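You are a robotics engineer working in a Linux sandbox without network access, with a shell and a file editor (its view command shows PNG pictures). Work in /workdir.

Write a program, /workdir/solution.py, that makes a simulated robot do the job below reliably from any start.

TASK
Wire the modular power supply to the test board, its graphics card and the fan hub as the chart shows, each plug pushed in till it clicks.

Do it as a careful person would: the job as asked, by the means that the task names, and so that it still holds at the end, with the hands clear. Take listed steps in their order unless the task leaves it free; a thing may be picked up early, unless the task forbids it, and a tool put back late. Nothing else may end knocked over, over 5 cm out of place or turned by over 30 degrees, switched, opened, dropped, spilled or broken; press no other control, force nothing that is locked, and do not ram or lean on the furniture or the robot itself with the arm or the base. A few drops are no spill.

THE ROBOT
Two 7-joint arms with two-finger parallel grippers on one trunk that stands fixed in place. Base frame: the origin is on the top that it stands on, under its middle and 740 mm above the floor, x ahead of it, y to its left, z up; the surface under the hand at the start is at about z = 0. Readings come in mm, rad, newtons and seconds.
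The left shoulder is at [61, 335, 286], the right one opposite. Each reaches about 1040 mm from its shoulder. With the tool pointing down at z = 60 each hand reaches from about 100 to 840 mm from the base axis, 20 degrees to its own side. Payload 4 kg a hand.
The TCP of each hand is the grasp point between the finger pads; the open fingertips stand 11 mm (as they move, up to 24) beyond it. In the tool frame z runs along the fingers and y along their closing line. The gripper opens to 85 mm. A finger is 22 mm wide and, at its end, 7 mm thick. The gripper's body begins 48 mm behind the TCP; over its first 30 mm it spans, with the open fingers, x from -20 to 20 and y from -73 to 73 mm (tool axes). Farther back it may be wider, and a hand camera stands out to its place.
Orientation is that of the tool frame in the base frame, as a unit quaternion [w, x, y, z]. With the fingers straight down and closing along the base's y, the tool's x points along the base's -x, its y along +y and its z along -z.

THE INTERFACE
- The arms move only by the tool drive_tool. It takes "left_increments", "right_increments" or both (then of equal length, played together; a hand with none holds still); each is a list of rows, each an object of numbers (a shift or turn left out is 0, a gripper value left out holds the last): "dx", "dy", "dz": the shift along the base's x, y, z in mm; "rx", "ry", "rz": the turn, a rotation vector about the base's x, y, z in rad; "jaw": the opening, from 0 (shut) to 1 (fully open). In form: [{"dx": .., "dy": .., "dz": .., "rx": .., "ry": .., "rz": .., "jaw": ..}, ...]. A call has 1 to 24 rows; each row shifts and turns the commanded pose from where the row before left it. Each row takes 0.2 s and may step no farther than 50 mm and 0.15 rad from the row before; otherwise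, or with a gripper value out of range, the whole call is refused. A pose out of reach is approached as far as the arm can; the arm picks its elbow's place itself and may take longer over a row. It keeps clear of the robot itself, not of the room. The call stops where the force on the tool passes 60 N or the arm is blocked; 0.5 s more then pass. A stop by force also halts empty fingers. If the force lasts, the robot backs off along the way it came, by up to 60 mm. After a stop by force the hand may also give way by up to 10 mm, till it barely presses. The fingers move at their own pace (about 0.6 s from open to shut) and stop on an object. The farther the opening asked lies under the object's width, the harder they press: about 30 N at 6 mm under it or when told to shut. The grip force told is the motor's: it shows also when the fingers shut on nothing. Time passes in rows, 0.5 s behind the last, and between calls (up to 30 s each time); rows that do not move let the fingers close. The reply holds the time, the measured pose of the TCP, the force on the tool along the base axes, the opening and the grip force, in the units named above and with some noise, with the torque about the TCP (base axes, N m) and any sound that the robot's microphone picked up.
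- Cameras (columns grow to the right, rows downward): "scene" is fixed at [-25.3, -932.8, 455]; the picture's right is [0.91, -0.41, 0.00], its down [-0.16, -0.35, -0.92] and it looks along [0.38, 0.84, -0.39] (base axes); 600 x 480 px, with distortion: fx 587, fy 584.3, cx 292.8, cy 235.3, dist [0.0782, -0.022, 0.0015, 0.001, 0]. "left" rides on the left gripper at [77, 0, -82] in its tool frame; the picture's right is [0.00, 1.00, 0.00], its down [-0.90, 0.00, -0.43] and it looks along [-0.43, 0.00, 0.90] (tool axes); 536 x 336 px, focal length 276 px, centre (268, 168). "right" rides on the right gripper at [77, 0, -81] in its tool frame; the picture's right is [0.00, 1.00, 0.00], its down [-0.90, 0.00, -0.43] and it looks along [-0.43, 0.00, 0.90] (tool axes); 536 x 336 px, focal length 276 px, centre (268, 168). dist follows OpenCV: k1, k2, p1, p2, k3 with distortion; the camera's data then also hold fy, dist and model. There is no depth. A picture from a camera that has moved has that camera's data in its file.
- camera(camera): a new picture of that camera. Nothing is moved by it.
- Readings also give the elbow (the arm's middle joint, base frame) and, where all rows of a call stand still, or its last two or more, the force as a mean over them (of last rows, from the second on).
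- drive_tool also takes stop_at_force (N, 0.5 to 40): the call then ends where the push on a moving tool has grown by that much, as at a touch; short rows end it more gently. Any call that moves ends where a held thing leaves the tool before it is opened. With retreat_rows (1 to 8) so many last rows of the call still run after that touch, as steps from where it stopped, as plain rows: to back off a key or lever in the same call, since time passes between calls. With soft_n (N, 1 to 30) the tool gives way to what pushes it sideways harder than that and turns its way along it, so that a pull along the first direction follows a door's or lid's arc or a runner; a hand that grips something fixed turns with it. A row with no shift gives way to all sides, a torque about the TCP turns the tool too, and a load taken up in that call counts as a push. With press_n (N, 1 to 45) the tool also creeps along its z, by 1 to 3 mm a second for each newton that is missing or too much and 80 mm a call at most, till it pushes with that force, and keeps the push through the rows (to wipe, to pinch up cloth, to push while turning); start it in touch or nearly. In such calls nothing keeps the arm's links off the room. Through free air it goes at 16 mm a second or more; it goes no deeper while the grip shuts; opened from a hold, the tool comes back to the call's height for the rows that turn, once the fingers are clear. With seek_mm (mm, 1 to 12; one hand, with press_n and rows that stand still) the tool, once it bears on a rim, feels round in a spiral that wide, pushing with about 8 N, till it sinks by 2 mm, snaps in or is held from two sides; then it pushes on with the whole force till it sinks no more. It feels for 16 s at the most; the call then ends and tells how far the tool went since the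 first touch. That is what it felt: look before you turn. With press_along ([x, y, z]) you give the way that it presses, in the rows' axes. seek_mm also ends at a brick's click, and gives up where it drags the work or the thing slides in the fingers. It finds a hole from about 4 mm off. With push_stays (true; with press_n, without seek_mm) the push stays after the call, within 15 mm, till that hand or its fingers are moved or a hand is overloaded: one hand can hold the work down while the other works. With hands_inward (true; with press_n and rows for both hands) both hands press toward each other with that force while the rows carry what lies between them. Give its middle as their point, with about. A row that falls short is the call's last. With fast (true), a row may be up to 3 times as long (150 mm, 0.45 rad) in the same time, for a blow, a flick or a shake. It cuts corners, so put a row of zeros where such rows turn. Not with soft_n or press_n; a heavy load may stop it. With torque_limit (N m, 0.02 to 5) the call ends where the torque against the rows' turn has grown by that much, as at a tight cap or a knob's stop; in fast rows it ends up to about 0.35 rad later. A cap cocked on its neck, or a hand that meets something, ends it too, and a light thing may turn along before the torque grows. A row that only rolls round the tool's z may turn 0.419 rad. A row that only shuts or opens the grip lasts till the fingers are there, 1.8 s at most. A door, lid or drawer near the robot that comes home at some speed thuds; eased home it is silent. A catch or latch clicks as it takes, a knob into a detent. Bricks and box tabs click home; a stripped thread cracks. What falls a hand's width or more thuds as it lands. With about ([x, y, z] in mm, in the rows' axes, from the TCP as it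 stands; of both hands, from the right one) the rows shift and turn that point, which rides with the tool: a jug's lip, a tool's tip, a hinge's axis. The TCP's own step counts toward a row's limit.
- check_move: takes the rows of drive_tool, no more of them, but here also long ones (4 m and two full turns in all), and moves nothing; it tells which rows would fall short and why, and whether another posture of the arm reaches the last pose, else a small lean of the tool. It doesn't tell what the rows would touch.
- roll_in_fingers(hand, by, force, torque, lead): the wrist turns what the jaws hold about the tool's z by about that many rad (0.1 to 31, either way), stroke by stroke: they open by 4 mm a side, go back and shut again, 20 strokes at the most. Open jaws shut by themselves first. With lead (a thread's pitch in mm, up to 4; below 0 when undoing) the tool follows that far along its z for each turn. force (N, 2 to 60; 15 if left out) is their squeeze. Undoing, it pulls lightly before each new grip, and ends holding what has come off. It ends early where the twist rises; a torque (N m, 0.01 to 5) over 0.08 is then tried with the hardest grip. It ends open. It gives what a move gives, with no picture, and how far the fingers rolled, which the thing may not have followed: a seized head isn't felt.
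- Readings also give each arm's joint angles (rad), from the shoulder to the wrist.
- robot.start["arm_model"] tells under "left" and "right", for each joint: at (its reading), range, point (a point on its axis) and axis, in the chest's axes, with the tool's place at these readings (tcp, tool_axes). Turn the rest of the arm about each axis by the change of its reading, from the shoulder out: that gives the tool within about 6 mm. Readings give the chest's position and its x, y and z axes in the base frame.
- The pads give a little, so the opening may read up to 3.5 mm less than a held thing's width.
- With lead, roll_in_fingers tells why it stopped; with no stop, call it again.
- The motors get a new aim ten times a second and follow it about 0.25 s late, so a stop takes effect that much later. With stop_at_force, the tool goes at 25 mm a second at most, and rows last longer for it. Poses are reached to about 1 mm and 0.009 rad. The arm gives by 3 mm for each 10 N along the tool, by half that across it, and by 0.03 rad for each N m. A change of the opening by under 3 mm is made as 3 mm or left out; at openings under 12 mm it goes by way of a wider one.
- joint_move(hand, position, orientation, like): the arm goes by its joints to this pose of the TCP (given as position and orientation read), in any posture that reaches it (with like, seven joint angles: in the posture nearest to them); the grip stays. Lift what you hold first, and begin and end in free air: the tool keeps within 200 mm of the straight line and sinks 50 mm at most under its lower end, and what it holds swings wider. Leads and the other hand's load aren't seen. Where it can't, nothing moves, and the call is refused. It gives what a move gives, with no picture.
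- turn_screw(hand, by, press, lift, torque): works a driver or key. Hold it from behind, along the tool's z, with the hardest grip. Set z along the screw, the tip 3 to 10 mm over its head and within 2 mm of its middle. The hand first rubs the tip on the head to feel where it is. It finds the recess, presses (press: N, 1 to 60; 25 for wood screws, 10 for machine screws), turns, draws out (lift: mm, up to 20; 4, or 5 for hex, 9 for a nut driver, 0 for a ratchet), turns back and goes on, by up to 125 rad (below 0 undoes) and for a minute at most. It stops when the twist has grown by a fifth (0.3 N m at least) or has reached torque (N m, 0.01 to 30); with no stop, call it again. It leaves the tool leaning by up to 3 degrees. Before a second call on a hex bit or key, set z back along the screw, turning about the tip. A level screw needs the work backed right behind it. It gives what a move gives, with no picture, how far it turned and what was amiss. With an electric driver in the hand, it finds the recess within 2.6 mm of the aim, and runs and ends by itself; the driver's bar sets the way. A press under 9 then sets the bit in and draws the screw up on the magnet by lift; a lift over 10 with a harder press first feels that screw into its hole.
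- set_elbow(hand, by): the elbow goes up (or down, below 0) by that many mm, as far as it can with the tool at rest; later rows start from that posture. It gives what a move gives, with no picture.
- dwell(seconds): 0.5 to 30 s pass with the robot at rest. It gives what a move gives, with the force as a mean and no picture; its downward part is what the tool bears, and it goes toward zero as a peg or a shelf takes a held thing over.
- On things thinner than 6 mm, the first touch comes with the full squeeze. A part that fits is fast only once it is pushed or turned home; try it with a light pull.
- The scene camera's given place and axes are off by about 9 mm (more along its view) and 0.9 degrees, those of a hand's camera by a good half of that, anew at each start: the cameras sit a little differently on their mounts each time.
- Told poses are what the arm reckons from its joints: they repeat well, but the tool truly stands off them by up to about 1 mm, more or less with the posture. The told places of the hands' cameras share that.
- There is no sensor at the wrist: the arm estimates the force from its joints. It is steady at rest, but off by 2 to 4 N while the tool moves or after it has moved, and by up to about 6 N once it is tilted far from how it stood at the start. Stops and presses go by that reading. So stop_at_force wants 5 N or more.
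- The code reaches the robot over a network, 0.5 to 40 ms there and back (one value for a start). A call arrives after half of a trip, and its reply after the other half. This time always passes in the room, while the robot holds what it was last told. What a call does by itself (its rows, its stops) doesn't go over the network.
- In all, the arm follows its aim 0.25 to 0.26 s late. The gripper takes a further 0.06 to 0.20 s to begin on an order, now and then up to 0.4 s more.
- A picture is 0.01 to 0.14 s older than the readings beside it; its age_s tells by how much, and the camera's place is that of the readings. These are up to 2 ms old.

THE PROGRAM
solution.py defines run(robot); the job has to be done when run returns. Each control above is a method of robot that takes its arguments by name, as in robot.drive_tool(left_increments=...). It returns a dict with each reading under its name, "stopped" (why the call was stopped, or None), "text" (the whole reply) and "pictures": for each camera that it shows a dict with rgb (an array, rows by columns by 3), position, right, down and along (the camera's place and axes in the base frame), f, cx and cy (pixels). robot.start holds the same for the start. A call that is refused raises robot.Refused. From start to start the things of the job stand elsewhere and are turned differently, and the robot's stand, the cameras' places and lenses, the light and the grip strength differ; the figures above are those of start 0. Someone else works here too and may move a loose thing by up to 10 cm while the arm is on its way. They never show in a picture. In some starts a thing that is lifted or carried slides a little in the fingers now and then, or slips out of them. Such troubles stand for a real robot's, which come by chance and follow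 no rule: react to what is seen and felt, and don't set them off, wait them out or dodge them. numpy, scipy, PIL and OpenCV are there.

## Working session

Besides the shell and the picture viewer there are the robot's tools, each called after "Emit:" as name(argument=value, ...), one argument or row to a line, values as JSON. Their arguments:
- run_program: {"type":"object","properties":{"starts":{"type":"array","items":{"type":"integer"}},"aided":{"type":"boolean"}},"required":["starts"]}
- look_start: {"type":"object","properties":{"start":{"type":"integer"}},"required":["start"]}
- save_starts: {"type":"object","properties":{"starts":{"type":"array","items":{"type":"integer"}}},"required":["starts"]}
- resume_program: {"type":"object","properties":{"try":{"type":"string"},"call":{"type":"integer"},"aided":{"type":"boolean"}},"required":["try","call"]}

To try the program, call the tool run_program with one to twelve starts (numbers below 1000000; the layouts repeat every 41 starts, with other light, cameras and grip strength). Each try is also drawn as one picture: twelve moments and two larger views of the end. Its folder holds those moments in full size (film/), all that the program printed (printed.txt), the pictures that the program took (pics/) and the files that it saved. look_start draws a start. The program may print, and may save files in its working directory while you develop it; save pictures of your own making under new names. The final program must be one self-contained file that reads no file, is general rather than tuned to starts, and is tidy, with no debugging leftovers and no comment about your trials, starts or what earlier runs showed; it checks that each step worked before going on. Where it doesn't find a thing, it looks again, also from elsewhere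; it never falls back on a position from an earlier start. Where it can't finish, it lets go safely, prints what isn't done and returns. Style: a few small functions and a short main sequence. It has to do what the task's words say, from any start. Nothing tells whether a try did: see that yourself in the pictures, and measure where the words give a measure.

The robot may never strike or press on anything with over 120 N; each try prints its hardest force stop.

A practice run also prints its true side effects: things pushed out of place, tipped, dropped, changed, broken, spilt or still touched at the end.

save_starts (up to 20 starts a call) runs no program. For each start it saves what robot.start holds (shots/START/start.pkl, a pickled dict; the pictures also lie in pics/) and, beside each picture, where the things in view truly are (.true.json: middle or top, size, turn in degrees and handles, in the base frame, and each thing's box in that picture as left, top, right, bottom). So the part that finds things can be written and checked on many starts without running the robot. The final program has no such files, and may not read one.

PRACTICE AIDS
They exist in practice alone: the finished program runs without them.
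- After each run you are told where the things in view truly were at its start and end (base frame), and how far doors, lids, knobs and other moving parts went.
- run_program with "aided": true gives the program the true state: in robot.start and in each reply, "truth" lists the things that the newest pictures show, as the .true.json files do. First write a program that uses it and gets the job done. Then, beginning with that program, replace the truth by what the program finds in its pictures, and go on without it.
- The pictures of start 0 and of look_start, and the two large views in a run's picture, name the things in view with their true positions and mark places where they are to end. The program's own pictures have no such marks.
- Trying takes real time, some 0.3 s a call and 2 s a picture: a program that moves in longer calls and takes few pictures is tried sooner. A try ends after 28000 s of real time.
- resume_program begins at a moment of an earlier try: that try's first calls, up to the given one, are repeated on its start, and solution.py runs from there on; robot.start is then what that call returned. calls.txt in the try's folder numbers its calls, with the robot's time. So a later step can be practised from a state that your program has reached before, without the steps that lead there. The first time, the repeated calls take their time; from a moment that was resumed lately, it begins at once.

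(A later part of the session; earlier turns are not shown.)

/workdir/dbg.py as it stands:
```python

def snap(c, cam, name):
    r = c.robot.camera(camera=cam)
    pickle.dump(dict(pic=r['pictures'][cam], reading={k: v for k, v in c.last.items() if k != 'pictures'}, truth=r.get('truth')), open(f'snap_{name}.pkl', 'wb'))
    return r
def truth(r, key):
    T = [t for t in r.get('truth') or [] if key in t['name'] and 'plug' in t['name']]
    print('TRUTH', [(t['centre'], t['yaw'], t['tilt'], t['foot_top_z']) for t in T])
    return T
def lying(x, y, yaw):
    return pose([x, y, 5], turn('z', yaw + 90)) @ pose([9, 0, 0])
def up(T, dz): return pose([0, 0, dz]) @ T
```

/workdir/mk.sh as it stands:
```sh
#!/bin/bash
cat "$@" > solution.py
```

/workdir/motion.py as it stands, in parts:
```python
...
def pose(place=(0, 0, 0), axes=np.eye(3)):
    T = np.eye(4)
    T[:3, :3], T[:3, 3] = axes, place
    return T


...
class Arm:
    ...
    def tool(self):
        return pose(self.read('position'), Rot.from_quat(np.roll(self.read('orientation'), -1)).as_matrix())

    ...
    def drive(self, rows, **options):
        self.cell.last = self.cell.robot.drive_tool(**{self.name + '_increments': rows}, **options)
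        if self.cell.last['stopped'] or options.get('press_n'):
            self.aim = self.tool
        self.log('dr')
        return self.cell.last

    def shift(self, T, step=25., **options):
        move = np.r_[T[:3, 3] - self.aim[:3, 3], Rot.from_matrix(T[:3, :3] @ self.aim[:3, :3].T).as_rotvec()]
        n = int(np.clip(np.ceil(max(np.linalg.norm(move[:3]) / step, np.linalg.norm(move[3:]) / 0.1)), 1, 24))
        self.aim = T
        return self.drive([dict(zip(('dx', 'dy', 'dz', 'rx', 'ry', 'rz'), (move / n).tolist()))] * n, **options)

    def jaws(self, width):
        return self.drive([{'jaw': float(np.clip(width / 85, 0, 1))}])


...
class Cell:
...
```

```bash
cd /workdir && cat geo.py && cat mont.py && cat cal1.py && cat lay.py && ls runs runs/007_start10 && cat runs/007_start10/printed.txt | head -80
```

```text
import numpy as np, pickle, cv2
from PIL import Image
def load(run,n): return pickle.load(open(f'runs/{run}/snap_{n}.pkl','rb'))
def ray(pic,u,v):
    d=np.array(pic['right'])*(u-pic['cx'])/pic['f']+np.array(pic['down'])*(v-pic['cy'])/pic['f']+np.array(pic['along'])
    return np.array(pic['position']),d/np.linalg.norm(d)
def onz(pic,u,v,z):
    o,d=ray(pic,u,v); return o+d*(z-o[2])/d[2]
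def tri(obs):
    A=np.zeros((3,3));b=np.zeros(3)
    for pic,u,v in obs:
        o,d=ray(pic,u,v);M=np.eye(3)-np.outer(d,d);A+=M;b+=M@o
    return np.linalg.solve(A,b)
def proj(pic,P):
    q=np.atleast_2d(P)-pic['position'];z=q@pic['along']
    return np.stack([pic['cx']+pic['f']*(q@pic['right'])/z,pic['cy']+pic['f']*(q@pic['down'])/z],-1)
def crop(pic,P,half=40,s=6,gain=1.0):
    u,v=proj(pic,P)[0]
    M=np.array([[s,0,(half-u)*s],[0,s,(half-v)*s]],float)
    im=cv2.warpAffine(pic['rgb'],M,(2*half*s,2*half*s),flags=cv2.INTER_CUBIC)
    if gain!=1: im=(255*(im/255.)**gain).astype(np.uint8)
    return im
from scipy.spatial.transform import Rotation as Rot
def corrected(pic,x):
    C=np.stack([pic[k] for k in ['right','down','along']],1)
    q=dict(pic);q['position']=pic['position']+C@x[:3];C=C@Rot.from_rotvec(x[3:6]/100).as_matrix()
    q['right'],q['down'],q['along']=C.T
    return q
def ortho(pic,O,ex,ey,hw,hh,s=10,gain=0.7,grid=5):
    X,Y=np.meshgrid((np.arange(2*hw*s)+.5)/s-hw,(np.arange(2*hh*s)+.5)/s-hh)
    P=np.array(O,float)+X[...,None]*np.array(ex)+Y[...,None]*np.array(ey)
    uv=proj(pic,P.reshape(-1,3)).reshape(*X.shape,2).astype(np.float32)
    im=cv2.remap(pic['rgb'],uv[...,0],uv[...,1],cv2.INTER_CUBIC)
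    im=(255*(im/255.)**gain).astype(np.uint8)
    if grid:
        for x in range(-(hw//grid)*grid,hw+1,grid):
            for y in range(-(hh//grid)*grid,hh+1,grid):
                cv2.circle(im,(int((x+hw)*s),int((y+hh)*s)),2 if (x or y) else 4,(255,0,255),-1)
    return im
import sys, pickle, numpy as np, cv2
from PIL import Image
def mont(ims, cols, out, scale=1):
    h=max(i.shape[0] for i in ims); w=max(i.shape[1] for i in ims)
    rows=(len(ims)+cols-1)//cols
    M=np.zeros((rows*h,cols*w,3),np.uint8)
    for k,i in enumerate(ims):
        M[(k//cols)*h:(k//cols)*h+i.shape[0],(k%cols)*w:(k%cols)*w+i.shape[1]]=i
    if scale!=1: M=cv2.resize(M,None,fx=scale,fy=scale,interpolation=cv2.INTER_CUBIC)
    Image.fromarray(M).save(out)
from geo import *
from base import quat_R
import glob, time
from scipy.optimize import least_squares
from scipy.spatial.transform import Rotation as Rot
R='005_start10'
names=['hub0','hub1','hub2','hub3','psu0','psu2','psu3','b24_0','b24_1','b24_2','gpu0','gpu1','gpu2','b8_0','b8_1','b8_2']
S=[load(R,n) for n in names]
sift=cv2.SIFT_create(3000,contrastThreshold=0.02)
F=[]
for s in S:
    g=cv2.cvtColor(s['pic']['rgb'],cv2.COLOR_RGB2GRAY)
    m=np.zeros_like(g);m[:205]=255;m[:,175:360]=255
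    k,d=sift.detectAndCompute(g,m)
    F.append((np.array([x.pt for x in k]),d))
pairs=[]
for i in range(len(S)):
    for j in range(i):
        ms=cv2.BFMatcher().knnMatch(F[i][1],F[j][1],k=2)
        good=[a for a,b in ms if a.distance<0.75*b.distance]
        for a in good: pairs.append((i,j,*F[i][0][a.queryIdx],*F[j][0][a.trainIdx]))
A=np.array(pairs);I=A[:,0].astype(int);J=A[:,1].astype(int)
Cs=np.array([np.stack([s['pic'][k] for k in ['right','down','along']],1) for s in S]);Ps=np.array([s['pic']['position'] for s in S])
def res(x,sel=slice(None),full=False):
    dR=Rot.from_rotvec(x[3:6]/100).as_matrix();C=Cs@dR;P=Ps+Cs@x[:3]
    f=276.3*(1+x[6]/100) if len(x)>6 else 276.3
    def rays(ix,uv):
        d=np.einsum('nij,nj->ni',C[ix],np.c_[(uv-[268,168])/f,np.ones(len(uv))]);return d/np.linalg.norm(d,axis=1)[:,None]
    a=rays(I[sel],A[sel,2:4]);b=rays(J[sel],A[sel,4:6]);t=P[J[sel]]-P[I[sel]]
    n=np.cross(a,b);nn=np.linalg.norm(n,axis=1)
    gap=(t*n).sum(1)/nn
    da=(np.cross(t,b)*n).sum(1)/nn**2
    if full: return gap,P[I[sel]]+a*da[:,None],nn
    return gap
gap,X,nn=res(np.zeros(6),full=True)
sel=(abs(gap)<12)&(X[:,2]>-15)&(X[:,2]<200)&(nn>0.15)
print(len(A),sel.sum())
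for n in (6,7):
    x=np.zeros(n)
    for fs in (3,1,0.3):
        o=least_squares(res,x,args=(sel,),loss='cauchy',f_scale=fs);x=o.x
    print(x.round(2),np.median(abs(res(x,sel))),np.median(abs(gap[sel])))
    if n==6: np.save('cal10r.npy',x)
g=res(x,sel)
for i in range(len(S)):
    for j in range(i):
        m=(I[sel]==i)&(J[sel]==j)
        if m.sum()>15: print(names[i],names[j],m.sum(),np.median(g[m]).round(2),np.median(abs(g[m]-np.median(g[m]))).round(2))
from geo import *
from mont import mont
import json
def top(pic,z,x0=0,x1=800,y0=-700,y1=750,s=2):
    X,Y=np.meshgrid(np.arange(x0,x1,s),np.arange(y0,y1,s),indexing='ij')
    P=np.stack([X,Y,0*X+z],-1).reshape(-1,3)
    q=P-pic['position'];zz=q@pic['along'];xn=(q@pic['right'])/zz;yn=(q@pic['down'])/zz
    if 'dist' in pic:
        k1,k2,p1,p2,k3=pic['dist'];r2=xn*xn+yn*yn;f=1+k1*r2+k2*r2*r2
        bad=r2>1.2
        xn,yn=xn*f+2*p1*xn*yn+p2*(r2+2*xn*xn),yn*f+p1*(r2+2*yn*yn)+2*p2*xn*yn
        xn[bad]=9
    u=pic['cx']+pic['f']*xn;v=pic['cy']+pic.get('fy',pic['f'])*yn;u[zz<0]=-99
    return cv2.remap(pic['rgb'],u.reshape(X.shape).astype(np.float32),v.reshape(X.shape).astype(np.float32),cv2.INTER_LINEAR)
if __name__=='__main__':
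    D=[pickle.load(open(f'shots/{s}/start.pkl','rb')) for s in range(40)]
    g=lambda im: cv2.GaussianBlur(cv2.cvtColor(im,cv2.COLOR_RGB2GRAY),(0,0),1)
    T=g(top(D[10]['pictures']['right'],86))
    tp=T[(440)//2:(590)//2,(-225+700)//2:(-65+700)//2]
    out={}
    for s,d in enumerate(D):
        best=(0,)
        for c in ['right','scene']:
            m=cv2.matchTemplate(g(top(d['pictures'][c],86)),tp,cv2.TM_CCOEFF_NORMED)
            m[:100]=0;m[280:]=0;m[:,:160]=0;m[:,320:]=0
            _,v,_,l=cv2.minMaxLoc(m)
            best=max(best,(v,l[1]*2-440,l[0]*2-700+225,c))
        ch=[t for c in ['scene','left','right'] for t in json.load(open(f'shots/{s}/pics/000_{c}.true.json'))['things'] if 'chart' in t['name']][0]
        out[s]=best[1:3]
        print(s,round(best[0],2),best[1:],'chart rel',ch['centre'][0]-best[1],ch['centre'][1]-best[2],ch['yaw'], 'left elbow',d['left_elbow'])
    pickle.dump(out,open('layout.pkl','wb'))
    ims=[]
    for s in [10,21,25,26,36,12,9,5,31]:
        im=top(D[s]['pictures']['scene'],0)[::-1,::-1].copy()
        for x in range(0,800,100):
            for y in range(-700,750,100): cv2.circle(im,(int((748-y)/2),int((798-x)/2)),2 if y else 4,(255,255,0),-1)
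        cv2.putText(im,str(s)+str(out[s]),(10,30),0,1,(255,255,0),2);ims.append(im)
    mont(ims,3,'v/a.png',0.9)
runs:
002_start1
004_start10
005_start10
006_start10
007_start10

runs/007_start10:
calls.txt
film
film.png
pics
printed.txt
snap_after.pkl
snap_at.pkl
snap_far.pkl
snap_got.pkl
snap_got_l.pkl
snap_held.pkl
snap_in.pkl
snap_mid.pkl
snap_near.pkl
snap_near2.pkl
snap_over.pkl
snap_over_l.pkl
snap_pre.pkl
snap_s1.pkl
snap_s2.pkl
snap_s3.pkl
snap_shown.pkl
snap_touch.pkl
solution.py
travel left 6 0.5 [400. 280. 320.] [ 0.15  0.09  0.    1.72  0.    1.33 -0.15]
    jm left 1.7 [418.7, 209.4, 305.9] e [-0.3  0.2 -0.4] [-0.1 -0.3  0.1] F [2.2, 0.0, 1.4] T [0.06, 0.06, 0.16] w 85.3 0.0 ('dq', np.float64(0.04))  
    jm left 3.4 [399.4, 280.0, 319.8] e [-0.6  0.  -0.2] [-0.2 -0.1 -0.1] F [2.6, -1.0, 1.8] T [0.22, 0.11, 0.12] w 85.3 0.0 ('dq', np.float64(0.04))  
    jm left 5.6 [399.5, 279.7, 319.4] e [-0.5 -0.3 -0.6] [0.  0.2 0.1] F [1.1, -1.0, 1.4] T [0.14, -0.18, -0.02] w 85.3 0.1 ('dq', np.float64(0.01))  
    jm left 7.8 [400.5, 279.9, 320.1] e [ 0.5 -0.1  0.1] [-0.   0.2 -0.1] F [0.9, 1.3, 0.2] T [-0.39, 0.05, 0.1] w 85.3 0.1 ('dq', np.float64(0.02))  
    jm left 10.1 [400.6, 280.4, 319.8] e [ 0.6  0.4 -0.2] [-0.2  0.2 -0.1] F [1.2, 0.0, 1.1] T [-0.08, 0.14, 0.2] w 85.3 0.0 ('dq', np.float64(0.05))  
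    jm left 12.3 [400.3, 279.8, 320.0] e [ 0.3 -0.2  0. ] [-0.2 -0.1 -0.2] F [-0.1, -1.1, 2.3] T [-0.06, -0.02, 0.0] w 85.3 0.1 ('dq', np.float64(0.08))  
travel right 6 0.7 [ 400. -200.  320.] [-0.36  0.2  -0.88  1.67  0.16  1.35 -0.54]
    jm right 14.2 [439.5, -227.0, 317.4] e [-0.1  0.5  0. ] [-0.2 -0.  -0.1] F [0.9, 1.1, -0.7] T [-0.05, 0.1, -0.03] w 85.3 0.0 ('dq', np.float64(0.04))  
    jm right 16.3 [399.9, -200.0, 319.9] e [-0.1  0.  -0.1] [-0.1 -0.1 -0. ] F [-0.6, -0.2, 0.1] T [0.11, -0.14, 0.06] w 85.3 0.1 ('dq', np.float64(0.02))  
    jm right 18.5 [400.1, -200.0, 319.8] e [ 0.1  0.  -0.2] [-0.1  0.1 -0.2] F [0.7, 1.3, -0.5] T [-0.15, 0.04, 0.07] w 85.3 0.2 ('dq', np.float64(0.07))  
    jm right 20.7 [399.9, -200.2, 319.7] e [-0.1 -0.2 -0.3] [-0.1  0.1 -0.1] F [-0.3, 0.7, 0.4] T [-0.08, -0.04, -0.07] w 85.3 0.0 ('dq', np.float64(0.03))  
    jm right 22.9 [400.0, -199.5, 319.8] e [ 0.   0.5 -0.2] [-0.   0.1 -0.1] F [0.7, 1.2, 0.6] T [0.07, 0.13, 0.02] w 85.3 0.0 ('dq', np.float64(0.03))  
    jm right 25.1 [400.2, -199.8, 319.6] e [ 0.2  0.2 -0.4] [-0.   0.1  0.1] F [0.7, 0.7, 1.1] T [0.04, 0.14, 0.03] w 85.3 0.0 ('dq', np.float64(0.05))  
    dr left 26.3 [400.3, 279.9, 319.9] e [ 0.3 -0.1 -0.1] [-0.2 -0.1 -0.2] F [-0.1, -1.1, 2.2] T [-0.05, -0.01, 0.0] w 33.5 0.1   
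travel left 3 0.3 [382. 220.  85.] [ 0.33  0.45  0.    2.17  0.    0.53 -0.52]
    jm left 27.7 [390.6, 249.2, 247.3] e [-0.6 -0.9 -0.2] [ 0.1 -0.2 -0.1] F [0.0, 0.9, 0.5] T [-0.17, -0.01, 0.17] w 33.5 0.0 ('dq', np.float64(0.04))  
    jm left 29.1 [382.1, 220.0, 175.1] e [ 0.  -0.3  0. ] [ 0.2  0.1 -0.1] F [1.1, 0.7, 1.0] T [-0.22, 0.14, 0.13] w 33.5 0.0 ('dq', np.float64(0.03))  
    jm left 30.7 [381.8, 220.3, 84.4] e [-0.3  0.  -0.7] [ 0.2  0.1 -0.1] F [2.9, 0.1, 1.4] T [-0.08, 0.38, 0.25] w 33.5 0.1 ('dq', np.float64(0.02))  
    dr left 31.8 [382.2, 220.4, 24.9] e [ 0.1  0.1 -0.2] [ 0.2  0.1 -0.1] F [1.8, -1.0, 1.8] T [0.06, 0.16, 0.22] w 33.5 0.1   
    dr left 33.0 [382.1, 220.2, 25.1] e [ 0.  -0.1  0. ] [ 0.2  0.1 -0.1] F [1.8, -0.6, 2.1] T [-0.01, 0.19, 0.19] w 15.9 40.2   
TRUTH [([350.0, 267.0, 7.0], -79.0, 90, [0.0, 14.0]), ([360.0, 216.0, 7.0], -79.0, 90, [0.0, 14.0])]
    dr left 33.9 [381.7, 220.2, 66.1] e [-0.4 -0.1  1. ] [ 0.1  0.  -0.1] F [-0.2, 0.1, -0.2] T [-0.07, -0.09, -0.02] w 15.9 41.1   
travel left 3 0.6 [348. 252. 135.] [-0.34  0.6   0.    2.06 -0.65  1.14 -0.4 ]
    jm left 35.5 [370.4, 230.9, 89.5] e [-0.1 -0.   0.5] [-0.  -0.  -0.2] F [1.5, -1.0, 0.6] T [0.14, 0.07, -0.08] w 15.9 41.0 ('dq', np.float64(0.02))  
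    jm left 36.9 [359.7, 241.8, 112.0] e [0.4 0.2 0.2] [-0. -0.  0.] F [1.8, -1.5, 2.3] T [0.18, -0.02, -0.21] w 15.9 40.9 ('dq', np.float64(0.01))  
    jm left 38.2 [348.1, 252.5, 134.8] e [-0.   0.2  0.1] [-0.1  0.1 -0.2] F [1.8, -0.9, 2.6] T [0.48, -0.19, -0.37] w 15.9 41.1 ('dq', np.float64(0.01))  
TRUTH [([344.0, 277.0, 10.0], 60.0, 88, [0.0, 20.0]), ([338.0, 225.0, 137.0], -20.0, 47, [120.0, 155.0])]
    dr right 39.3 [400.3, -199.8, 319.7] e [ 0.3  0.2 -0.3] [-0.   0.1  0.1] F [0.8, 0.8, 1.1] T [0.02, 0.17, 0.02] w 40.5 0.0   
travel right 4 0.9 [319. 173. 233.] [ 0.79  0.34 -0.28  2.07  0.98 -0.06 -0.8 ]
    jm right 40.6 [365.1, -124.6, 309.4] e [-0.   0.3 -0.5] [-0.1  0.2 -0.2] F [0.5, 0.9, -0.3] T [-0.09, 0.01, 0.08] w 40.5 0.0 ('dq', np.float64(0.04))  
    jm right 42.3 [329.9, -49.9, 299.6] e [-0.1  0.1 -0.4] [ 0.1  0.  -0.1] F [0.0, 0.3, 0.3] T [-0.06, -0.05, 0.11] w 40.5 0.0 ('dq', np.float64(0.02))  
    jm right 44.7 [324.7, 61.8, 266.3] e [ 0.   0.2 -0.1] [-0.2 -0.1  0.2] F [0.0, 1.5, 0.6] T [-0.22, 0.03, 0.08] w 40.5 0.1 ('dq', np.float64(0.03))  
    jm right 47.6 [319.3, 173.6, 232.4] e [-0.   0.4 -0.5] [-0.1 -0.1 -0.1] F [-0.2, 1.2, 0.8] T [-0.27, 0.05, 0.08] w 40.5 0.0 ('dq', np.float64(0.18))  
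TRUTH [([344.0, 277.0, 10.0], 60.0, 88, [0.0, 20.0]), ([338.0, 225.0, 137.0], -21.0, 47, [120.0, 155.0])]
travel right 1 0.2 [328. 196. 187.] [ 1.03  0.47  0.    2.05  0.73 -0.2  -0.58]
    jm right 49.1 [327.7, 196.6, 187.0] e [-0.1  0.1  0.1] [-0.2  0.1  0.1] F [-1.4, 2.0, 0.7] T [-0.23, -0.16, -0.16] w 40.5 0.0 ('dq', np.float64(0.04))  
    dr right 50.0 [330.5, 203.5, 158.6] e [ 0.3  0.4 -0. ] [-0.3  0.   0.1] F [-0.6, 0.5, 0.9] T [-0.14, -0.09, 0.11] w 40.5 0.0   
    dr right 51.4 [334.1, 213.5, 148.1] e [0.3 0.4 0.1] [-0.3  0.   0.1] F [-0.2, 0.7, 0.6] T [-0.19, 0.02, 0.15] w 40.5 0.2   
TRUTH [([344.0, 277.0, 10.0], 60.0, 88, [0.0, 20.0]), ([338.0, 225.0, 137.0], -21.0, 47, [120.0, 155.0])]
    dr right 52.5 [333.7, 213.6, 148.1] e [-0.1  0.5  0.1] [-0.2  0.1  0.1] F [-1.5, 1.1, 0.9] T [-0.25, -0.04, 0.13] w 18.9 40.6   
    dr left 53.6 [348.3, 252.2, 134.8] e [ 0.2 -0.1  0.1] [-0.  -0.  -0.3] F [1.7, -0.6, 2.7] T [0.35, -0.15, -0.3] w 39.7 0.0   
    dr left 54.5 [359.2, 282.9, 138.4] e [0.2 0.7 0.2] [-0.  -0.1 -0.1] F [0.5, -2.8, 2.9] T [0.52, -0.32, -0.15] w 39.7 0.1   
TRUTH [([344.0, 277.0, 10.0], 60.0, 88, [0.0, 20.0]), ([339.0, 225.0, 137.0], -20.0, 48, [120.0, 155.0])]
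travel left 3 0.3 [400. 380. 250.] [-0.15  0.15 -0.    1.89  0.    1.1   0.15]
    jm left 56.0 [372.6, 315.1, 176.2] e [-0.2 -0.2  0.6] [-0.1 -0.   0. ] F [1.4, -2.1, 1.5] T [0.14, -0.11, -0.14] w 39.7 0.0 ('dq', np.float64(0.0))  
    jm left 57.2 [386.1, 347.7, 213.0] e [-0.3  0.1  0.2] [-0.2  0.   0.1] F [1.8, -1.7, 0.5] T [-0.02, -0.13, -0.15] w 39.7 0.0 ('dq', np.float64(0.01))  
    jm left 58.7 [400.5, 379.5, 250.2] e [ 0.5 -0.5  0.2] [-0.1  0.1  0.1] F [1.3, 0.5, 0.4] T [-0.22, 0.01, -0.09] w 39.7 0.0 ('dq', np.float64(0.04))  
travel right 3 1.1 [463. 116. 158.] [ 0.77  0.81 -0.14  1.11  0.11  1.22 -0.9 ]
    jm right 61.0 [376.7, 180.9, 151.1] e [-0.2 -0.  -0.3] [-0.  -0.1 -0.1] F [-0.5, 2.3, 0.7] T [-0.31, -0.06, -0.02] w 18.9 41.0 ('dq', np.float64(0.03))  
    jm right 63.2 [420.0, 148.4, 155.4] e [ 0.2 -0.1  0.4] [ 0.2 -0.2 -0. ] F [-0.9, 1.2, -0.6] T [-0.2, -0.14, -0.03] w 18.9 40.2 ('dq', np.float64(0.01))  
    jm right 65.4 [462.9, 116.2, 158.3] e [ 0.3  0.2 -0.2] [-0.1  0.  -0.1] F [-0.8, 0.6, -1.3] T [0.07, -0.1, -0.05] w 18.9 40.5 ('dq', np.float64(0.01))  
TRUTH [([348.0, 274.0, 14.0], -22.0, 75, [-2.0, 30.0]), ([465.0, 116.0, 141.0], -90.0, 3, [122.0, 160.0])]
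travel right 1 0.4 [463. 116.  88.] [ 0.77  0.89 -0.13  1.19  0.12  1.06 -0.91]
    jm right 66.6 [462.4, 115.8, 88.1] e [-0.2 -0.2 -0.4] [ 0.  -0.1 -0.1] F [0.7, 0.0, 0.3] T [0.15, 0.01, -0.07] w 18.9 40.8 ('dq', np.float64(0.0))  
TRUTH [([353.0, 271.0, 12.0], -31.0, 74, [-2.0, 25.0]), ([465.0, 115.0, 71.0], -90.0, 3, [52.0, 90.0])]
    dr right 67.3 [462.8, 116.3, 71.2] e [ 0.2  0.3 -0.3] [ 0.   0.  -0.1] F [0.6, 0.8, 1.1] T [-0.03, 0.09, -0.13] w 18.9 40.9   
TRUTH [([354.0, 270.0, 11.0], -34.0, 73, [-2.0, 24.0]), ([465.0, 116.0, 54.0], -90.0, 3, [35.0, 73.0])]
    dr right 68.3 [462.6, 116.1, 71.1] e [ 0.   0.1 -0.4] [ 0.   0.  -0.1] F [0.5, 0.6, 0.9] T [0.01, 0.06, -0.13] w 18.9 40.9   
    dr right 70.8 [463.0, 116.3, 67.9] e [0. 0. 0.] [0. 0. 0.] F [0.0, -0.5, 0.9] T [0.08, 0.12, -0.12] w 18.9 40.6  stopped in row 10 (right hand): the force on the tool change 
TRUTH [([354.0, 270.0, 11.0], -34.0, 73, [-2.0, 23.0]), ([465.0, 116.0, 51.0], -90.0, 3, [32.0, 70.0])]
    dr right 73.3 [463.3, 116.0, 66.3] e [0. 0. 0.] [0. 0. 0.] F [-8.3, -10.1, 29.7] T [0.0, 0.14, 0.06] w 18.9 41.1   
t: 73.3
left_position: [400.0, 380.1, 250.6]
left_orientation: [0.001, 1.0, 0.002, 0.0]
left_contact_force: [2.2, -0.2, 0.5]
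left_mean force: [2.02, -0.22, 0.42]
left_ft_torque: [-0.08, 0.14, -0.07]
left_width: 39.7
left_gripper_force: 0.0
left_joint angles: [-0.188, 0.154, -0.042, 1.887, 0.005, 1.103, 0.141]
left_elbow: [122.0, 347.0, 701.9]
right_position: [463.3, 116.0, 66.3]
right_orientation: [0.0, 1.0, -0.001, 0.001]
right_contact_force: [-8.3, -10.1, 29.7]
right_mean force: [-6.96, -8.63, 25.23]
right_ft_torque: [0.0, 0.14, 0.06]
right_width: 18.9
right_gripper_force: 41.1
right_joint angles: [0.773, 0.923, -0.124, 1.208, 0.119, 1.016, -0.913]
```

View /workdir/start0/pics/000_scene.png

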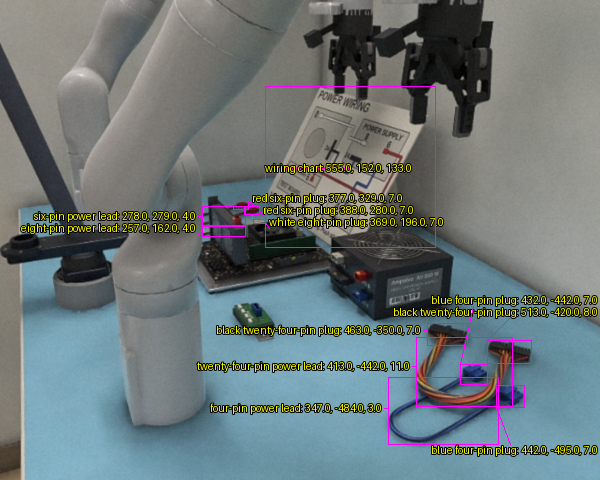

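View /workdir/runs/007_start10/film.png

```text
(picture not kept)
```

```bash
cd /workdir && cat exp1.py && cat runs/006_start10/printed.txt | tail -60 && cat shots/10/pics/000_scene.true.json | head -120
```

```text
def grasp_R(F, theta, front):
    a, w, u = F.T; t = np.radians(theta)
    z = np.sin(t) * a - np.cos(t) * u; x = (np.cos(t) * a + np.sin(t) * u) * (1 if front else -1)
    return np.stack([x, np.cross(z, x), z], 1)

def run(robot):
    b = Bot(robot); h = 'right'
    print(robot.start.get('truth'))
    jump(b, 'left', [350, 350, 300], DOWN)
    for wd in (85, 52, 19):
        b.go(h, [450, -420, 30], DOWN, jaw=wd / 85)
        drive(b, h, [{'dz': -5}] * 8, stop_at_force=6)
        drive(b, h, [{}] * 3)
        print(wd, tip(wd))
    F = rz(24); O = np.array([379, -256, 5]) + 9 * F[:, 0]
    R = grasp_R(F, 10, False)
    p = O + F @ [-12, 0, -2] - R[:, 2] * tip(52)
    b.go(h, p + [0, 0, 60], R, jaw=66 / 85)
    b.go(h, p, R); b.snap(h, 'pre')
    drive(b, h, [{'jaw': 0}])
    drive(b, h, [{}] * 2); b.snap(h, 'held')
    pt, Rt = b.pose(h)
    rel_R = F.T @ Rt; rel_p = F.T @ (pt - O)
    b.go(h, p + [0, 0, 30], R); brief(b.last, h); b.snap(h, 'lift'); plugs(b, h, 'black')
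    S = np.array([429, -107, 30.]); G = np.eye(3)
    b.go(h, S + G @ (rel_p + [-40, 0, 0]), G @ rel_R); brief(b.last, h); b.snap(h, 'near'); plugs(b, h, 'black')
    b.go(h, S + G @ (rel_p + [-13, 0, 0]), G @ rel_R); brief(b.last, h); b.snap(h, 'near2'); plugs(b, h, 'black')
    drive(b, h, [{}] * 3)
    r = drive(b, h, [{}] * 3, press_n=30, press_along=[1, 0, 0], seek_mm=4); print(r['text'])
    drive(b, h, [{}] * 3); b.snap(h, 'in'); plugs(b, h, 'black')
    drive(b, h, [{'jaw': 66 / 85}])
    b.go(h, b.pose(h)[0] + [-20, 0, 100], b.pose(h)[1]); b.snap(h, 'after'); plugs(b, h, 'black')
[{'name': 'twenty-four-pin power lead', 'centre': [310.0, -333.0, 6.0], 'corners': [[395.0, -343.0, 6.0], [360.0, -264.0, 6.0], [252.0, -330.0, 6.0], [273.0, -379.0, 6.0]], 'top_z': 6.0}, {'name': 'black twenty-four-pin plug', 'centre': [379.0, -256.0, 7.0], 'size': [52.0, 14.0, 37.0], 'yaw': -66.0, 'tilt': 90, 'foot_top_z': [0.0, 14.0]}, {'name': 'black twenty-four-pin plug', 'centre': [414.0, -334.0, 7.0], 'size': [52.0, 14.0, 37.0], 'yaw': -66.0, 'tilt': 90, 'foot_top_z': [0.0, 14.0]}, {'name': 'eight-pin power lead', 'centre': [243.0, 220.0, 4.0], 'corners': [[340.0, 212.0, 5.0], [330.0, 263.0, 5.0], [161.0, 219.0, 4.0], [167.0, 189.0, 4.0]], 'top_z': 5.0}, {'name': 'white eight-pin plug', 'centre': [350.0, 267.0, 7.0], 'size': [19.0, 14.0, 37.0], 'yaw': -79.0, 'tilt': 90, 'foot_top_z': [0.0, 14.0]}, {'name': 'white eight-pin plug', 'centre': [360.0, 216.0, 7.0], 'size': [19.0, 14.0, 37.0], 'yaw': -79.0, 'tilt': 90, 'foot_top_z': [0.0, 14.0]}, {'name': 'six-pin power lead', 'centre': [218.0, 382.0, 4.0], 'corners': [[308.0, 381.0, 5.0], [151.0, 418.0, 3.0], [142.0, 388.0, 3.0], [293.0, 333.0, 5.0]], 'top_z': 5.0}, {'name': 'red six-pin plug', 'centre': [327.0, 375.0, 7.0], 'size': [15.0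, 14.0, 37.0], 'yaw': -107.0, 'tilt': 90, 'foot_top_z': [0.0, 14.0]}, {'name': 'red six-pin plug', 'centre': [313.0, 327.0, 7.0], 'size': [15.0, 14.0, 37.0], 'yaw': -107.0, 'tilt': 90, 'foot_top_z': [0.0, 14.0]}, {'name': 'four-pin power lead', 'centre': [268.0, -455.0, 3.0], 'corners': [[343.0, -443.0, 5.0], [214.0, -427.0, 3.0], [208.0, -458.0, 3.0], [332.0, -496.0, 5.0]], 'top_z': 5.0}, {'name': 'blue four-pin plug', 'centre': [363.0, -448.0, 7.0], 'size': [23.0, 14.0, 37.0], 'yaw': -102.0, 'tilt': 90, 'foot_top_z': [0.0, 14.0]}, {'name': 'blue four-pin plug', 'centre': [352.0, -501.0, 7.0], 'size': [23.0, 14.0, 37.0], 'yaw': -102.0, 'tilt': 90, 'foot_top_z': [0.0, 14.0]}, {'name': 'wiring chart', 'centre': [605.0, 217.0, 133.0], 'size': [420.0, 193.0, 265.0], 'yaw': -88.0, 'tilt': 0, 'foot_top_z': [0.0, 265.0]}]
jump left [350 350 300] want [-1.33  0.52 -1.81  1.88  0.51  1.42  2.54] got [-1.3   0.54 -1.82  1.87  0.53  1.44  2.51] err [ 0.2 -3.5  1.4] None 4.4
go right [ 450 -420   30] err [0.8 0.4 1.2] [ 0.11  0.   -0.23] [-0.85  0.93 -0.98  1.98  1.07  0.87  2.4 ] pics []
   t 9.0 [450.2, -418.8, 11.0] F [-0.6, 0.6, 2.4] T [0.08, -0.05, 0.05] w 85.3 g 0.9 stop stopped in row 6 (right hand): the force on the tool changed by as much as was asked; the commanded pose now lies on the row's line, as far along as the tool got {'the left upper arm leant on something, up to 36 N': '', 'hardest press of base, trunk or arm so far': '53 N', 'stopped in row 6 (right hand)': "the force on the tool changed by as much as was asked; the commanded pose now lies on the row's line, as far along as the tool got"}
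   t 10.8 [450.2, -419.0, 11.0] F [1.3, 0.6, 3.5] T [0.11, -0.06, 0.07] w 85.3 g 0.7 stop None {'the left upper arm leant on something, up to 6 N': '', 'hardest press of base, trunk or arm so far': '53 N'}
85 10.954976692355391
go right [ 450 -420   30] err [-0.9 -0.7 -1.1] [0.11 0.11 0.46] [-0.85  0.94 -0.97  1.99  1.07  0.86  2.4 ] pics []
   t 13.3 [449.4, -420.7, 20.6] F [0.0, 0.2, 2.3] T [0.03, 0.05, -0.02] w 52.4 g 0.1 stop stopped in row 3 (right hand): the force on the tool changed by as much as was asked; the commanded pose now lies on the row's line, as far along as the tool got {'the left upper arm leant on something, up to 9 N': '', 'hardest press of base, trunk or arm so far': '53 N', 'stopped in row 3 (right hand)': "the force on the tool changed by as much as was asked; the commanded pose now lies on the row's line, as far along as the tool got"}
   t 14.4 [449.4, -420.7, 20.6] F [-0.1, 0.7, 1.8] T [0.01, 0.06, -0.03] w 52.1 g 0.0 stop None {'the left upper arm leant on something, up to 10 N': '', 'hardest press of base, trunk or arm so far': '53 N'}
52 20.352967861470216
go right [ 450 -420   30] err [ 0.2 -0.4 -0.3] [-0.23  0.   -0.23] [-0.84  0.93 -0.97  1.99  1.07  0.86  2.39] pics []
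   t 16.7 [450.1, -419.7, 24.2] F [0.0, 1.0, 1.0] T [-0.16, -0.02, 0.04] w 19.2 g 0.1 stop stopped in row 3 (right hand): the force on the tool changed by as much as was asked; the commanded pose now lies on the row's line, as far along as the tool got {'the left upper arm leant on something, up to 9 N': '', 'hardest press of base, trunk or arm so far': '53 N', 'stopped in row 3 (right hand)': "the force on the tool changed by as much as was asked; the commanded pose now lies on the row's line, as far along as the tool got"}
   t 17.8 [450.1, -419.7, 24.2] F [0.1, 1.2, 0.3] T [-0.18, -0.01, 0.06] w 19.2 g 0.0 stop None {'the left upper arm leant on something, up to 8 N': '', 'hardest press of base, trunk or arm so far': '53 N'}
19 23.95952242948679
go right [ 373.  -258.7   83. ] err [-0.1  0.1 -0.4] [-0.1  -0.1  -0.15] [-0.62  0.68 -1.14  2.37  1.24  0.64  2.09] pics []
go right [ 373.  -258.7   23. ] err [ 0.5 -0.8  1.7] [ 0.09 -0.07  0.34] [-0.46  0.8  -0.91  2.42  1.65  0.56  1.75] pics []
   t 22.8 [373.8, -259.3, 24.8] F [0.4, 0.7, 5.5] T [-0.07, 0.0, 0.16] w 52.4 g 40.9 stop None {'the left upper arm leant on something, up to 13 N': '', 'hardest press of base, trunk or arm so far': '53 N'}
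   t 23.7 [374.0, -259.3, 24.8] F [0.9, 0.8, 5.4] T [-0.03, 0.0, 0.16] w 52.4 g 40.9 stop None {'the left upper arm leant on something, up to 11 N': '', 'hardest press of base, trunk or arm so far': '53 N'}
go right [ 373.  -258.7   53. ] err [-0.6  0.3 -0.6] [ 0.06  0.28 -0.24] [-0.54  0.75 -1.03  2.39  1.43  0.6   1.93] pics []
   t 24.6 [372.4, -258.4, 52.4] F [-0.2, 0.9, -1.3] T [0.02, -0.08, -0.06] w 52.4 g 40.7 stop None {'the left upper arm leant on something, up to 16 N': '', 'hardest press of base, trunk or arm so far': '53 N'}
TRUTH [{'name': 'black twenty-four-pin plug', 'centre': [378.0, -256.0, 34.0], 'size': [52.0, 14.0, 37.0], 'yaw': -67.0, 'tilt': 90, 'foot_top_z': [27.0, 41.0]}, {'name': 'black twenty-four-pin plug', 'centre': [414.0, -334.0, 7.0], 'size': [52.0, 14.0, 37.0], 'yaw': -66.0, 'tilt': 90, 'foot_top_z': [0.0, 14.0]}]
go right [ 374.1 -108.    49.8] err [ 0.7 -1.4 -0.6] [-0.31  0.14  0.33] [ 0.11  0.75 -0.85  2.17  1.24  0.7   1.28] pics []
   t 26.0 [374.8, -109.4, 49.2] F [-0.3, -1.8, -0.9] T [-0.03, -0.25, 0.29] w 52.4 g 40.1 stop None {'the left upper arm leant on something, up to 19 N': '', 'hardest press of base, trunk or arm so far': '53 N'}
TRUTH [{'name': 'black twenty-four-pin plug', 'centre': [382.0, -110.0, 31.0], 'size': [52.0, 14.0, 37.0], 'yaw': -90.0, 'tilt': 90, 'foot_top_z': [24.0, 38.0]}, {'name': 'black twenty-four-pin plug', 'centre': [405.0, -300.0, 7.0], 'size': [52.0, 14.0, 37.0], 'yaw': -110.0, 'tilt': 90, 'foot_top_z': [0.0, 14.0]}]
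go right [ 401.1 -108.    49.8] err [-0.4  1.7 -0.4] [ 0.32  0.03 -0.31] [ 0.07  0.77 -0.85  2.11  1.22  0.71  1.36] pics []
   t 27.5 [400.7, -106.3, 49.4] F [1.5, -0.2, -0.5] T [0.0, 0.1, 0.14] w 52.4 g 41.0 stop None {'the left upper arm leant on something, up to 19 N': '', 'hardest press of base, trunk or arm so far': '53 N'}
TRUTH [{'name': 'black twenty-four-pin plug', 'centre': [408.0, -107.0, 32.0], 'size': [52.0, 14.0, 37.0], 'yaw': -91.0, 'tilt': 90, 'foot_top_z': [25.0, 39.0]}, {'name': 'black twenty-four-pin plug', 'centre': [416.0, -301.0, 7.0], 'size': [52.0, 14.0, 37.0], 'yaw': -122.0, 'tilt': 90, 'foot_top_z': [0.0, 14.0]}]
   t 28.6 [400.8, -106.3, 49.6] F [1.5, -0.2, -0.5] T [-0.01, 0.11, 0.14] w 52.4 g 40.8 stop None {'the left upper arm leant on something, up to 9 N': '', 'hardest press of base, trunk or arm so far': '53 N'}
   t 45.9 [410.2, -106.7, 51.1] F [-9.8, -2.4, -1.5] T [0.14, 0.41, -0.07] w 52.4 g 40.6 stop None {'the right tool went since the first touch': [5.0, -0.5, 0.8], 'the left upper arm leant on something, up to 20 N': '', 'hardest press of base, trunk or arm so far': '53 N'}
t: 45.9
left_position: [350.0, 347.3, 300.9]
left_orientation: [0.002, 0.005, 1.0, 0.006]
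left_contact_force: [0.3, -0.7, -0.4]
left_mean force: [0.35, -0.69, -0.28]
left_ft_torque: [-0.02, -0.19, -0.09]
left_width: 85.3
left_gripper_force: 0.1
left_joint angles: [-1.302, 0.534, -1.826, 1.88, 0.534, 1.435, 2.508]
left_elbow: [102.8, 535.0, 651.1]
right_position: [410.2, -106.7, 51.1]
right_orientation: [0.076, -0.001, 0.997, 0.011]
right_contact_force: [-9.8, -2.4, -1.5]
right_mean force: [-7.77, 0.19, 0.67]
right_ft_torque: [0.14, 0.41, -0.07]
right_width: 52.4
right_gripper_force: 40.6
right_joint angles: [0.038, 0.78, -0.855, 2.072, 1.155, 0.709, 1.466]
right_elbow: [353.1, -326.2, 588.0]
right joints allow a turn about the tool's z of: [6.283, -1.745]
the right tool went since the first touch: [5.0, -0.5, 0.8]
the left upper arm leant on something, up to 20 N
chest position: [-0.0, -0.1, 285.8]
chest axes: [[1.0, 0.0, 0.0], [0.0, 1.0, 0.0002], [0.0, -0.0002, 1.0]]
hardest press of base, trunk or arm so far: 53 N
   t 47.0 [410.3, -106.7, 51.2] F [-10.0, -2.3, -1.6] T [0.12, 0.38, -0.1] w 52.4 g 40.2 stop None {'the left upper arm leant on something, up to 16 N': '', 'hardest press of base, trunk or arm so far': '53 N'}
TRUTH [{'name': 'black twenty-four-pin plug', 'centre': [414.0, -107.0, 32.0], 'size': [52.0, 14.0, 37.0], 'yaw': -90.0, 'tilt': 89, 'foot_top_z': [25.0, 39.0]}, {'name': 'black twenty-four-pin plug', 'centre': [417.0, -298.0, 7.0], 'size': [52.0, 14.0, 37.0], 'yaw': -124.0, 'tilt': 90, 'foot_top_z': [0.0, 14.0]}]
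   t 48.4 [410.3, -106.7, 51.2] F [0.5, 1.7, 0.5] T [-0.25, 0.11, 0.01] w 66.4 g 0.0 stop None {'the left upper arm leant on something, up to 18 N': '', 'hardest press of base, trunk or arm so far': '53 N'}
go right [ 390.3 -106.7  151.2] err [5.5 1.8 2.4] [-0.58 -0.81  0.06] [-0.09  0.58 -1.08  2.    0.85  0.9   1.69] pics []
TRUTH [{'name': 'black twenty-four-pin plug', 'centre': [414.0, -107.0, 32.0], 'size': [52.0, 14.0, 37.0], 'yaw': -90.0, 'tilt': 89, 'foot_top_z': [25.0, 39.0]}, {'name': 'black twenty-four-pin plug', 'centre': [417.0, -298.0, 7.0], 'size': [52.0, 14.0, 37.0], 'yaw': -124.0, 'tilt': 90, 'foot_top_z': [0.0, 14.0]}]
{"time_s": 0.0, "things": [{"name": "twenty-four-pin power lead", "centre": [310.0, -333.0, 6.0], "corners": [[395.0, -343.0, 6.0], [360.0, -264.0, 6.0], [252.0, -330.0, 6.0], [273.0, -379.0, 6.0]], "top_z": 6.0, "box": [389, 274, 450, 343]}, {"name": "black twenty-four-pin plug", "centre": [379.0, -256.0, 7.0], "size": [52.0, 14.0, 37.0], "yaw": -66.0, "tilt": 90, "foot_top_z": [0.0, 14.0], "box": [375, 264, 401, 284]}, {"name": "black twenty-four-pin plug", "centre": [414.0, -334.0, 7.0], "size": [52.0, 14.0, 37.0], "yaw": -66.0, "tilt": 90, "foot_top_z": [0.0, 14.0], "box": [413, 256, 439, 275]}, {"name": "eight-pin power lead", "centre": [243.0, 220.0, 4.0], "corners": [[340.0, 212.0, 5.0], [330.0, 263.0, 5.0], [161.0, 219.0, 4.0], [167.0, 189.0, 4.0]], "top_z": 5.0, "box": [141, 254, 177, 337]}, {"name": "white eight-pin plug", "centre": [350.0, 267.0, 7.0], "size": [19.0, 14.0, 37.0], "yaw": -79.0, "tilt": 90, "foot_top_z": [0.0, 14.0], "box": [148, 238, 157, 255]}, {"name": "white eight-pin plug", "centre": [360.0, 216.0, 7.0], "size": [19.0, 14.0, 37.0], "yaw": -79.0, "tilt": 90, "foot_top_z": [0.0, 14.0], "box": [171, 238, 181, 254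]}, {"name": "six-pin power lead", "centre": [218.0, 382.0, 4.0], "corners": [[308.0, 381.0, 5.0], [151.0, 418.0, 3.0], [142.0, 388.0, 3.0], [293.0, 333.0, 5.0]], "top_z": 5.0, "box": [50, 254, 116, 329]}, {"name": "red six-pin plug", "centre": [327.0, 375.0, 7.0], "size": [15.0, 14.0, 37.0], "yaw": -107.0, "tilt": 90, "foot_top_z": [0.0, 14.0], "box": [96, 239, 110, 256]}, {"name": "red six-pin plug", "centre": [313.0, 327.0, 7.0], "size": [15.0, 14.0, 37.0], "yaw": -107.0, "tilt": 90, "foot_top_z": [0.0, 14.0], "box": [115, 248, 129, 265]}, {"name": "four-pin power lead", "centre": [268.0, -455.0, 3.0], "corners": [[343.0, -443.0, 5.0], [214.0, -427.0, 3.0], [208.0, -458.0, 3.0], [332.0, -496.0, 5.0]], "top_z": 5.0, "box": [462, 305, 505, 375]}, {"name": "blue four-pin plug", "centre": [363.0, -448.0, 7.0], "size": [23.0, 14.0, 37.0], "yaw": -102.0, "tilt": 90, "foot_top_z": [0.0, 14.0], "box": [473, 287, 487, 307]}, {"name": "blue four-pin plug", "centre": [352.0, -501.0, 7.0], "size": [23.0, 14.0, 37.0], "yaw": -102.0, "tilt": 90, "foot_top_z": [0.0, 14.0], "box": [499, 297, 513, 317]}, {"name": "wiring chart", "centre": [605.0, 217.0, 133.0], "size": [420.0, 193.0, 265.0], "yaw": -88.0, "tilt": 0, "foot_top_z": [0.0, 265.0], "box": [88, 49, 295, 202]}]}
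```

```bash
cd /workdir && cat runs/007_start10/calls.txt | cut -c1-150 | tail -32; cat runs/006_start10/calls.txt | cut -c1-120 | tail -22
```

```text
33 49.1 s camera
34 50.0 s drive_tool
35 51.4 s drive_tool
36 51.4 s camera
37 51.4 s camera
38 52.5 s drive_tool
39 53.6 s drive_tool
40 54.5 s drive_tool
41 54.5 s camera
42 54.5 s camera
43 56.0 s joint_move
44 57.2 s joint_move
45 58.7 s joint_move
46 61.0 s joint_move
47 63.2 s joint_move
48 65.4 s joint_move
49 65.4 s camera
50 65.4 s camera
51 65.4 s camera
52 66.6 s joint_move
53 66.6 s camera
54 67.3 s drive_tool
55 67.3 s camera
56 68.3 s drive_tool
57 70.8 s drive_tool
58 70.8 s camera
59 73.3 s drive_tool
60 73.3 s camera
61 74.9 s drive_tool
62 76.2 s drive_tool
63 76.2 s camera
64 76.3 s camera
13 21.1 s camera
14 22.8 s drive_tool
15 23.7 s drive_tool
16 23.7 s camera
17 24.6 s drive_tool
18 24.6 s camera
19 24.6 s camera
20 26.0 s drive_tool
21 26.0 s camera
22 26.0 s camera
23 27.5 s drive_tool
24 27.5 s camera
25 27.5 s camera
26 28.6 s drive_tool
27 45.9 s drive_tool
28 47.0 s drive_tool
29 47.0 s camera
30 47.1 s camera
31 48.4 s drive_tool
32 49.5 s drive_tool
33 49.5 s camera
34 49.5 s camera
```

```bash
cd /workdir && cat > exp3.py <<'EOF'

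def run(robot):
    c = Cell(robot); R = c.right
    T0 = R.tool
    base = pose([462.6, 116, 70.5], T0[:3, :3])
    out = []
    for dx, dy in [(x, 0) for x in (-3, -2.25, -1.5, -.75, 0, .75, 1.5, 2.25)] + [(x, y) for x in (-1,) for y in (-2.25, -1.5, -.75, .75, 1.5, 2.25)] + [(x, y) for x in (1,) for y in (-2.25, -1.5, -.75, .75, 1.5, 2.25)]:
        R.aim = R.aim
        R.shift(pose([dx, dy, 0]) @ base, 10)
        r = R.drive([{'dz': -1}] * 9, stop_at_force=6)
        out.append((dx, dy, r['right_position'], r['right_contact_force'], bool(r['stopped'])))
        R.shift(pose([dx, dy, 0]) @ base, 10)
    for o in out: print(o)
EOF
./mk.sh motion.py dbg.py exp3.py
```

```text
(no output)
```

Emit:
resume_program(
  try="007_start10",
  call=56,
  aided=true,
)

```text
start 10: the program ran to its end; ended at 138 s after 60 calls; force stops 0; side effects: wire cpu plug b is still touched; picture: runs/008_start10/film.png
truly, at the start (base frame, mm): twenty-four-pin power lead middle [310.0, -333.0, 6.0]; black twenty-four-pin plug middle [379.0, -256.0, 7.0], turned -66.0 degrees; black twenty-four-pin plug middle [414.0, -334.0, 7.0], turned -66.0 degrees; eight-pin power lead middle [243.0, 220.0, 4.0]; white eight-pin plug middle [350.0, 267.0, 7.0], turned -79.0 degrees; white eight-pin plug middle [360.0, 216.0, 7.0], turned -79.0 degrees; six-pin power lead middle [218.0, 382.0, 4.0]; red six-pin plug middle [327.0, 375.0, 7.0], turned -107.0 degrees; red six-pin plug middle [313.0, 327.0, 7.0], turned -107.0 degrees; four-pin power lead middle [268.0, -455.0, 3.0]; blue four-pin plug middle [363.0, -448.0, 7.0], turned -102.0 degrees; blue four-pin plug middle [352.0, -501.0, 7.0], turned -102.0 degrees; wiring chart middle [605.0, 217.0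, 133.0], turned -88.0 degrees
truly, at the end (base frame, mm): twenty-four-pin power lead middle [310.0, -333.0, 6.0]; black twenty-four-pin plug middle [414.0, -334.0, 7.0], turned -66.0 degrees; eight-pin power lead middle [350.0, 150.0, 86.0]; white eight-pin plug middle [354.0, 270.0, 11.0], turned -34.0 degrees; white eight-pin plug middle [466.0, 118.0, 54.0], turned -90.0 degrees; six-pin power lead middle [218.0, 382.0, 4.0]; red six-pin plug middle [327.0, 375.0, 7.0], turned -107.0 degrees; red six-pin plug middle [313.0, 327.0, 7.0], turned -107.0 degrees; four-pin power lead middle [268.0, -455.0, 3.0]; blue four-pin plug middle [363.0, -448.0, 7.0], turned -102.0 degrees; blue four-pin plug middle [352.0, -501.0, 7.0], turned -102.0 degrees; wiring chart middle [605.0, 217.0, 133.0], turned -88.0 degrees
0.2] F [0.5, 0.3, 0.7] T [0.02, 0.01, -0.06] w 18.9 40.9   
    dr right 127.9 [463.8, 116.8, 70.1] e [ 0.2  0.  -0.4] [-0.1  0.1 -0.2] F [-0.1, -0.7, 0.6] T [0.13, -0.12, -0.06] w 18.9 40.8   
    dr right 129.8 [463.9, 116.7, 67.9] e [0. 0. 0.] [0. 0. 0.] F [-0.9, -1.0, 1.1] T [0.15, 0.01, 0.12] w 18.9 40.4  stopped in row 7 (right hand): the force on the tool changed 
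    dr right 130.7 [463.9, 116.5, 70.4] e [ 0.3 -0.2 -0.1] [0.3 0.2 0.3] F [0.8, -0.1, 0.6] T [0.14, 0.19, -0.03] w 18.9 40.8   
    dr right 131.4 [463.5, 117.7, 70.4] e [-0.1  0.2 -0.1] [0.3 0.2 0.3] F [0.8, 0.5, 0.0] T [0.01, 0.28, -0.08] w 18.9 40.8   
    dr right 133.4 [463.5, 117.5, 68.0] e [0. 0. 0.] [0. 0. 0.] F [-0.1, 0.5, 0.5] T [-0.03, 0.03, 0.13] w 18.9 40.3  stopped in row 7 (right hand): the force on the tool changed 
    dr right 134.1 [463.3, 117.6, 70.1] e [-0.3  0.1 -0.4] [-0.1  0.  -0.2] F [1.9, 0.8, 0.9] T [-0.09, 0.27, 0.04] w 18.9 41.0   
    dr right 134.8 [463.3, 118.1, 70.7] e [-0.3 -0.2  0.2] [-0.1  0.  -0.2] F [0.4, 1.1, 1.0] T [-0.03, -0.04, -0.05] w 18.9 41.0   
    dr right 137.0 [463.0, 118.2, 67.8] e [0. 0. 0.] [0. 0. 0.] F [0.3, 0.3, 0.9] T [-0.11, 0.03, 0.0] w 18.9 40.4  stopped in row 8 (right hand): the force on the tool changed 
    dr right 137.7 [464.1, 118.5, 70.9] e [0.5 0.2 0.4] [-0.1  0.  -0.2] F [-0.1, 0.3, 0.5] T [-0.08, 0.05, 0.04] w 18.9 41.0   
(-3, 0, [459.9, 115.6, 68.2], [0.2, -0.3, 1.0], True)
(-2.25, 0, [460.3, 117.2, 65.2], [-0.2, 2.8, 1.6], True)
(-1.5, 0, [460.8, 114.9, 68.2], [1.1, 1.2, -0.1], True)
(-0.75, 0, [462.1, 116.5, 67.6], [-0.3, 0.7, 2.2], True)
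(0, 0, [462.9, 116.0, 67.9], [0.7, 1.5, 0.3], True)
(0.75, 0, [463.6, 115.6, 68.2], [-0.2, 0.0, 1.6], True)
(1.5, 0, [464.1, 115.5, 68.2], [0.4, 0.2, 1.4], True)
(2.25, 0, [464.3, 116.7, 68.0], [-1.2, 0.6, 1.3], True)
(-1, -2.25, [461.8, 113.6, 68.2], [-0.4, 0.4, 0.3], True)
(-1, -1.5, [461.6, 114.4, 68.0], [0.1, 1.5, 1.9], True)
(-1, -0.75, [461.5, 115.3, 68.1], [1.0, 0.1, 0.7], True)
(-1, 0.75, [461.0, 117.9, 64.5], [-2.6, 0.8, 5.6], False)
(-1, 1.5, [461.1, 117.9, 62.6], [0.2, 0.8, 0.5], True)
(-1, 2.25, [462.4, 118.0, 67.8], [0.5, 0.0, 1.5], True)
(1, -2.25, [463.6, 114.2, 68.1], [-1.0, 1.0, 1.0], True)
(1, -1.5, [463.6, 114.4, 67.9], [-0.4, 0.8, 1.5], True)
(1, -0.75, [463.3, 115.2, 68.0], [0.5, 0.7, 1.1], True)
(1, 0.75, [463.9, 116.7, 67.9], [-0.9, -1.0, 1.1], True)
(1, 1.5, [463.5, 117.5, 68.0], [-0.1, 0.5, 0.5], True)
(1, 2.25, [463.0, 118.2, 67.8], [0.3, 0.3, 0.9], True)
```

```bash
cd /workdir && cat > exp3.py <<'EOF'

def run(robot):
    c = Cell(robot); R = c.right
    T0 = R.tool
    base = pose([462.6, 116, 70.5], T0[:3, :3])
    for dx, dy in [(0, 0), (0.5, 2), (-3, 0), (-2, 4.5), (-4, 3), (1, -1)]:
        R.shift(pose([dx, dy, 0]) @ base, 10)
        r = R.drive([{'dz': -1}] * 9, stop_at_force=6)
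        r = R.drive([{}] * 2, press_n=9, seek_mm=5)
        truth(snap(c, 'right', 'x'), 'white')
        p = R.tool[:3, 3]
        R.shift(pose([p[0], p[1], 72], T0[:3, :3]), 5)
        if dx == 1:
            break
    R.shift(pose([-1.6, 1.9, 0]) @ base, 10)
    r = R.drive([{'dz': -1}] * 9, stop_at_force=6)
    for f in (10, 15, 20, 25, 30, 35, 40):
        r = R.drive([{}] * 5, press_n=f)
    print(r['text'])
    truth(snap(c, 'right', 'in'), 'white')
    R.jaws(34); R.shift(up(R.tool, 80)); truth(snap(c, 'right', 'after'), 'white'); snap(c, 'scene', 's3')
EOF
./mk.sh motion.py dbg.py exp3.py
```

```text
(no output)
```

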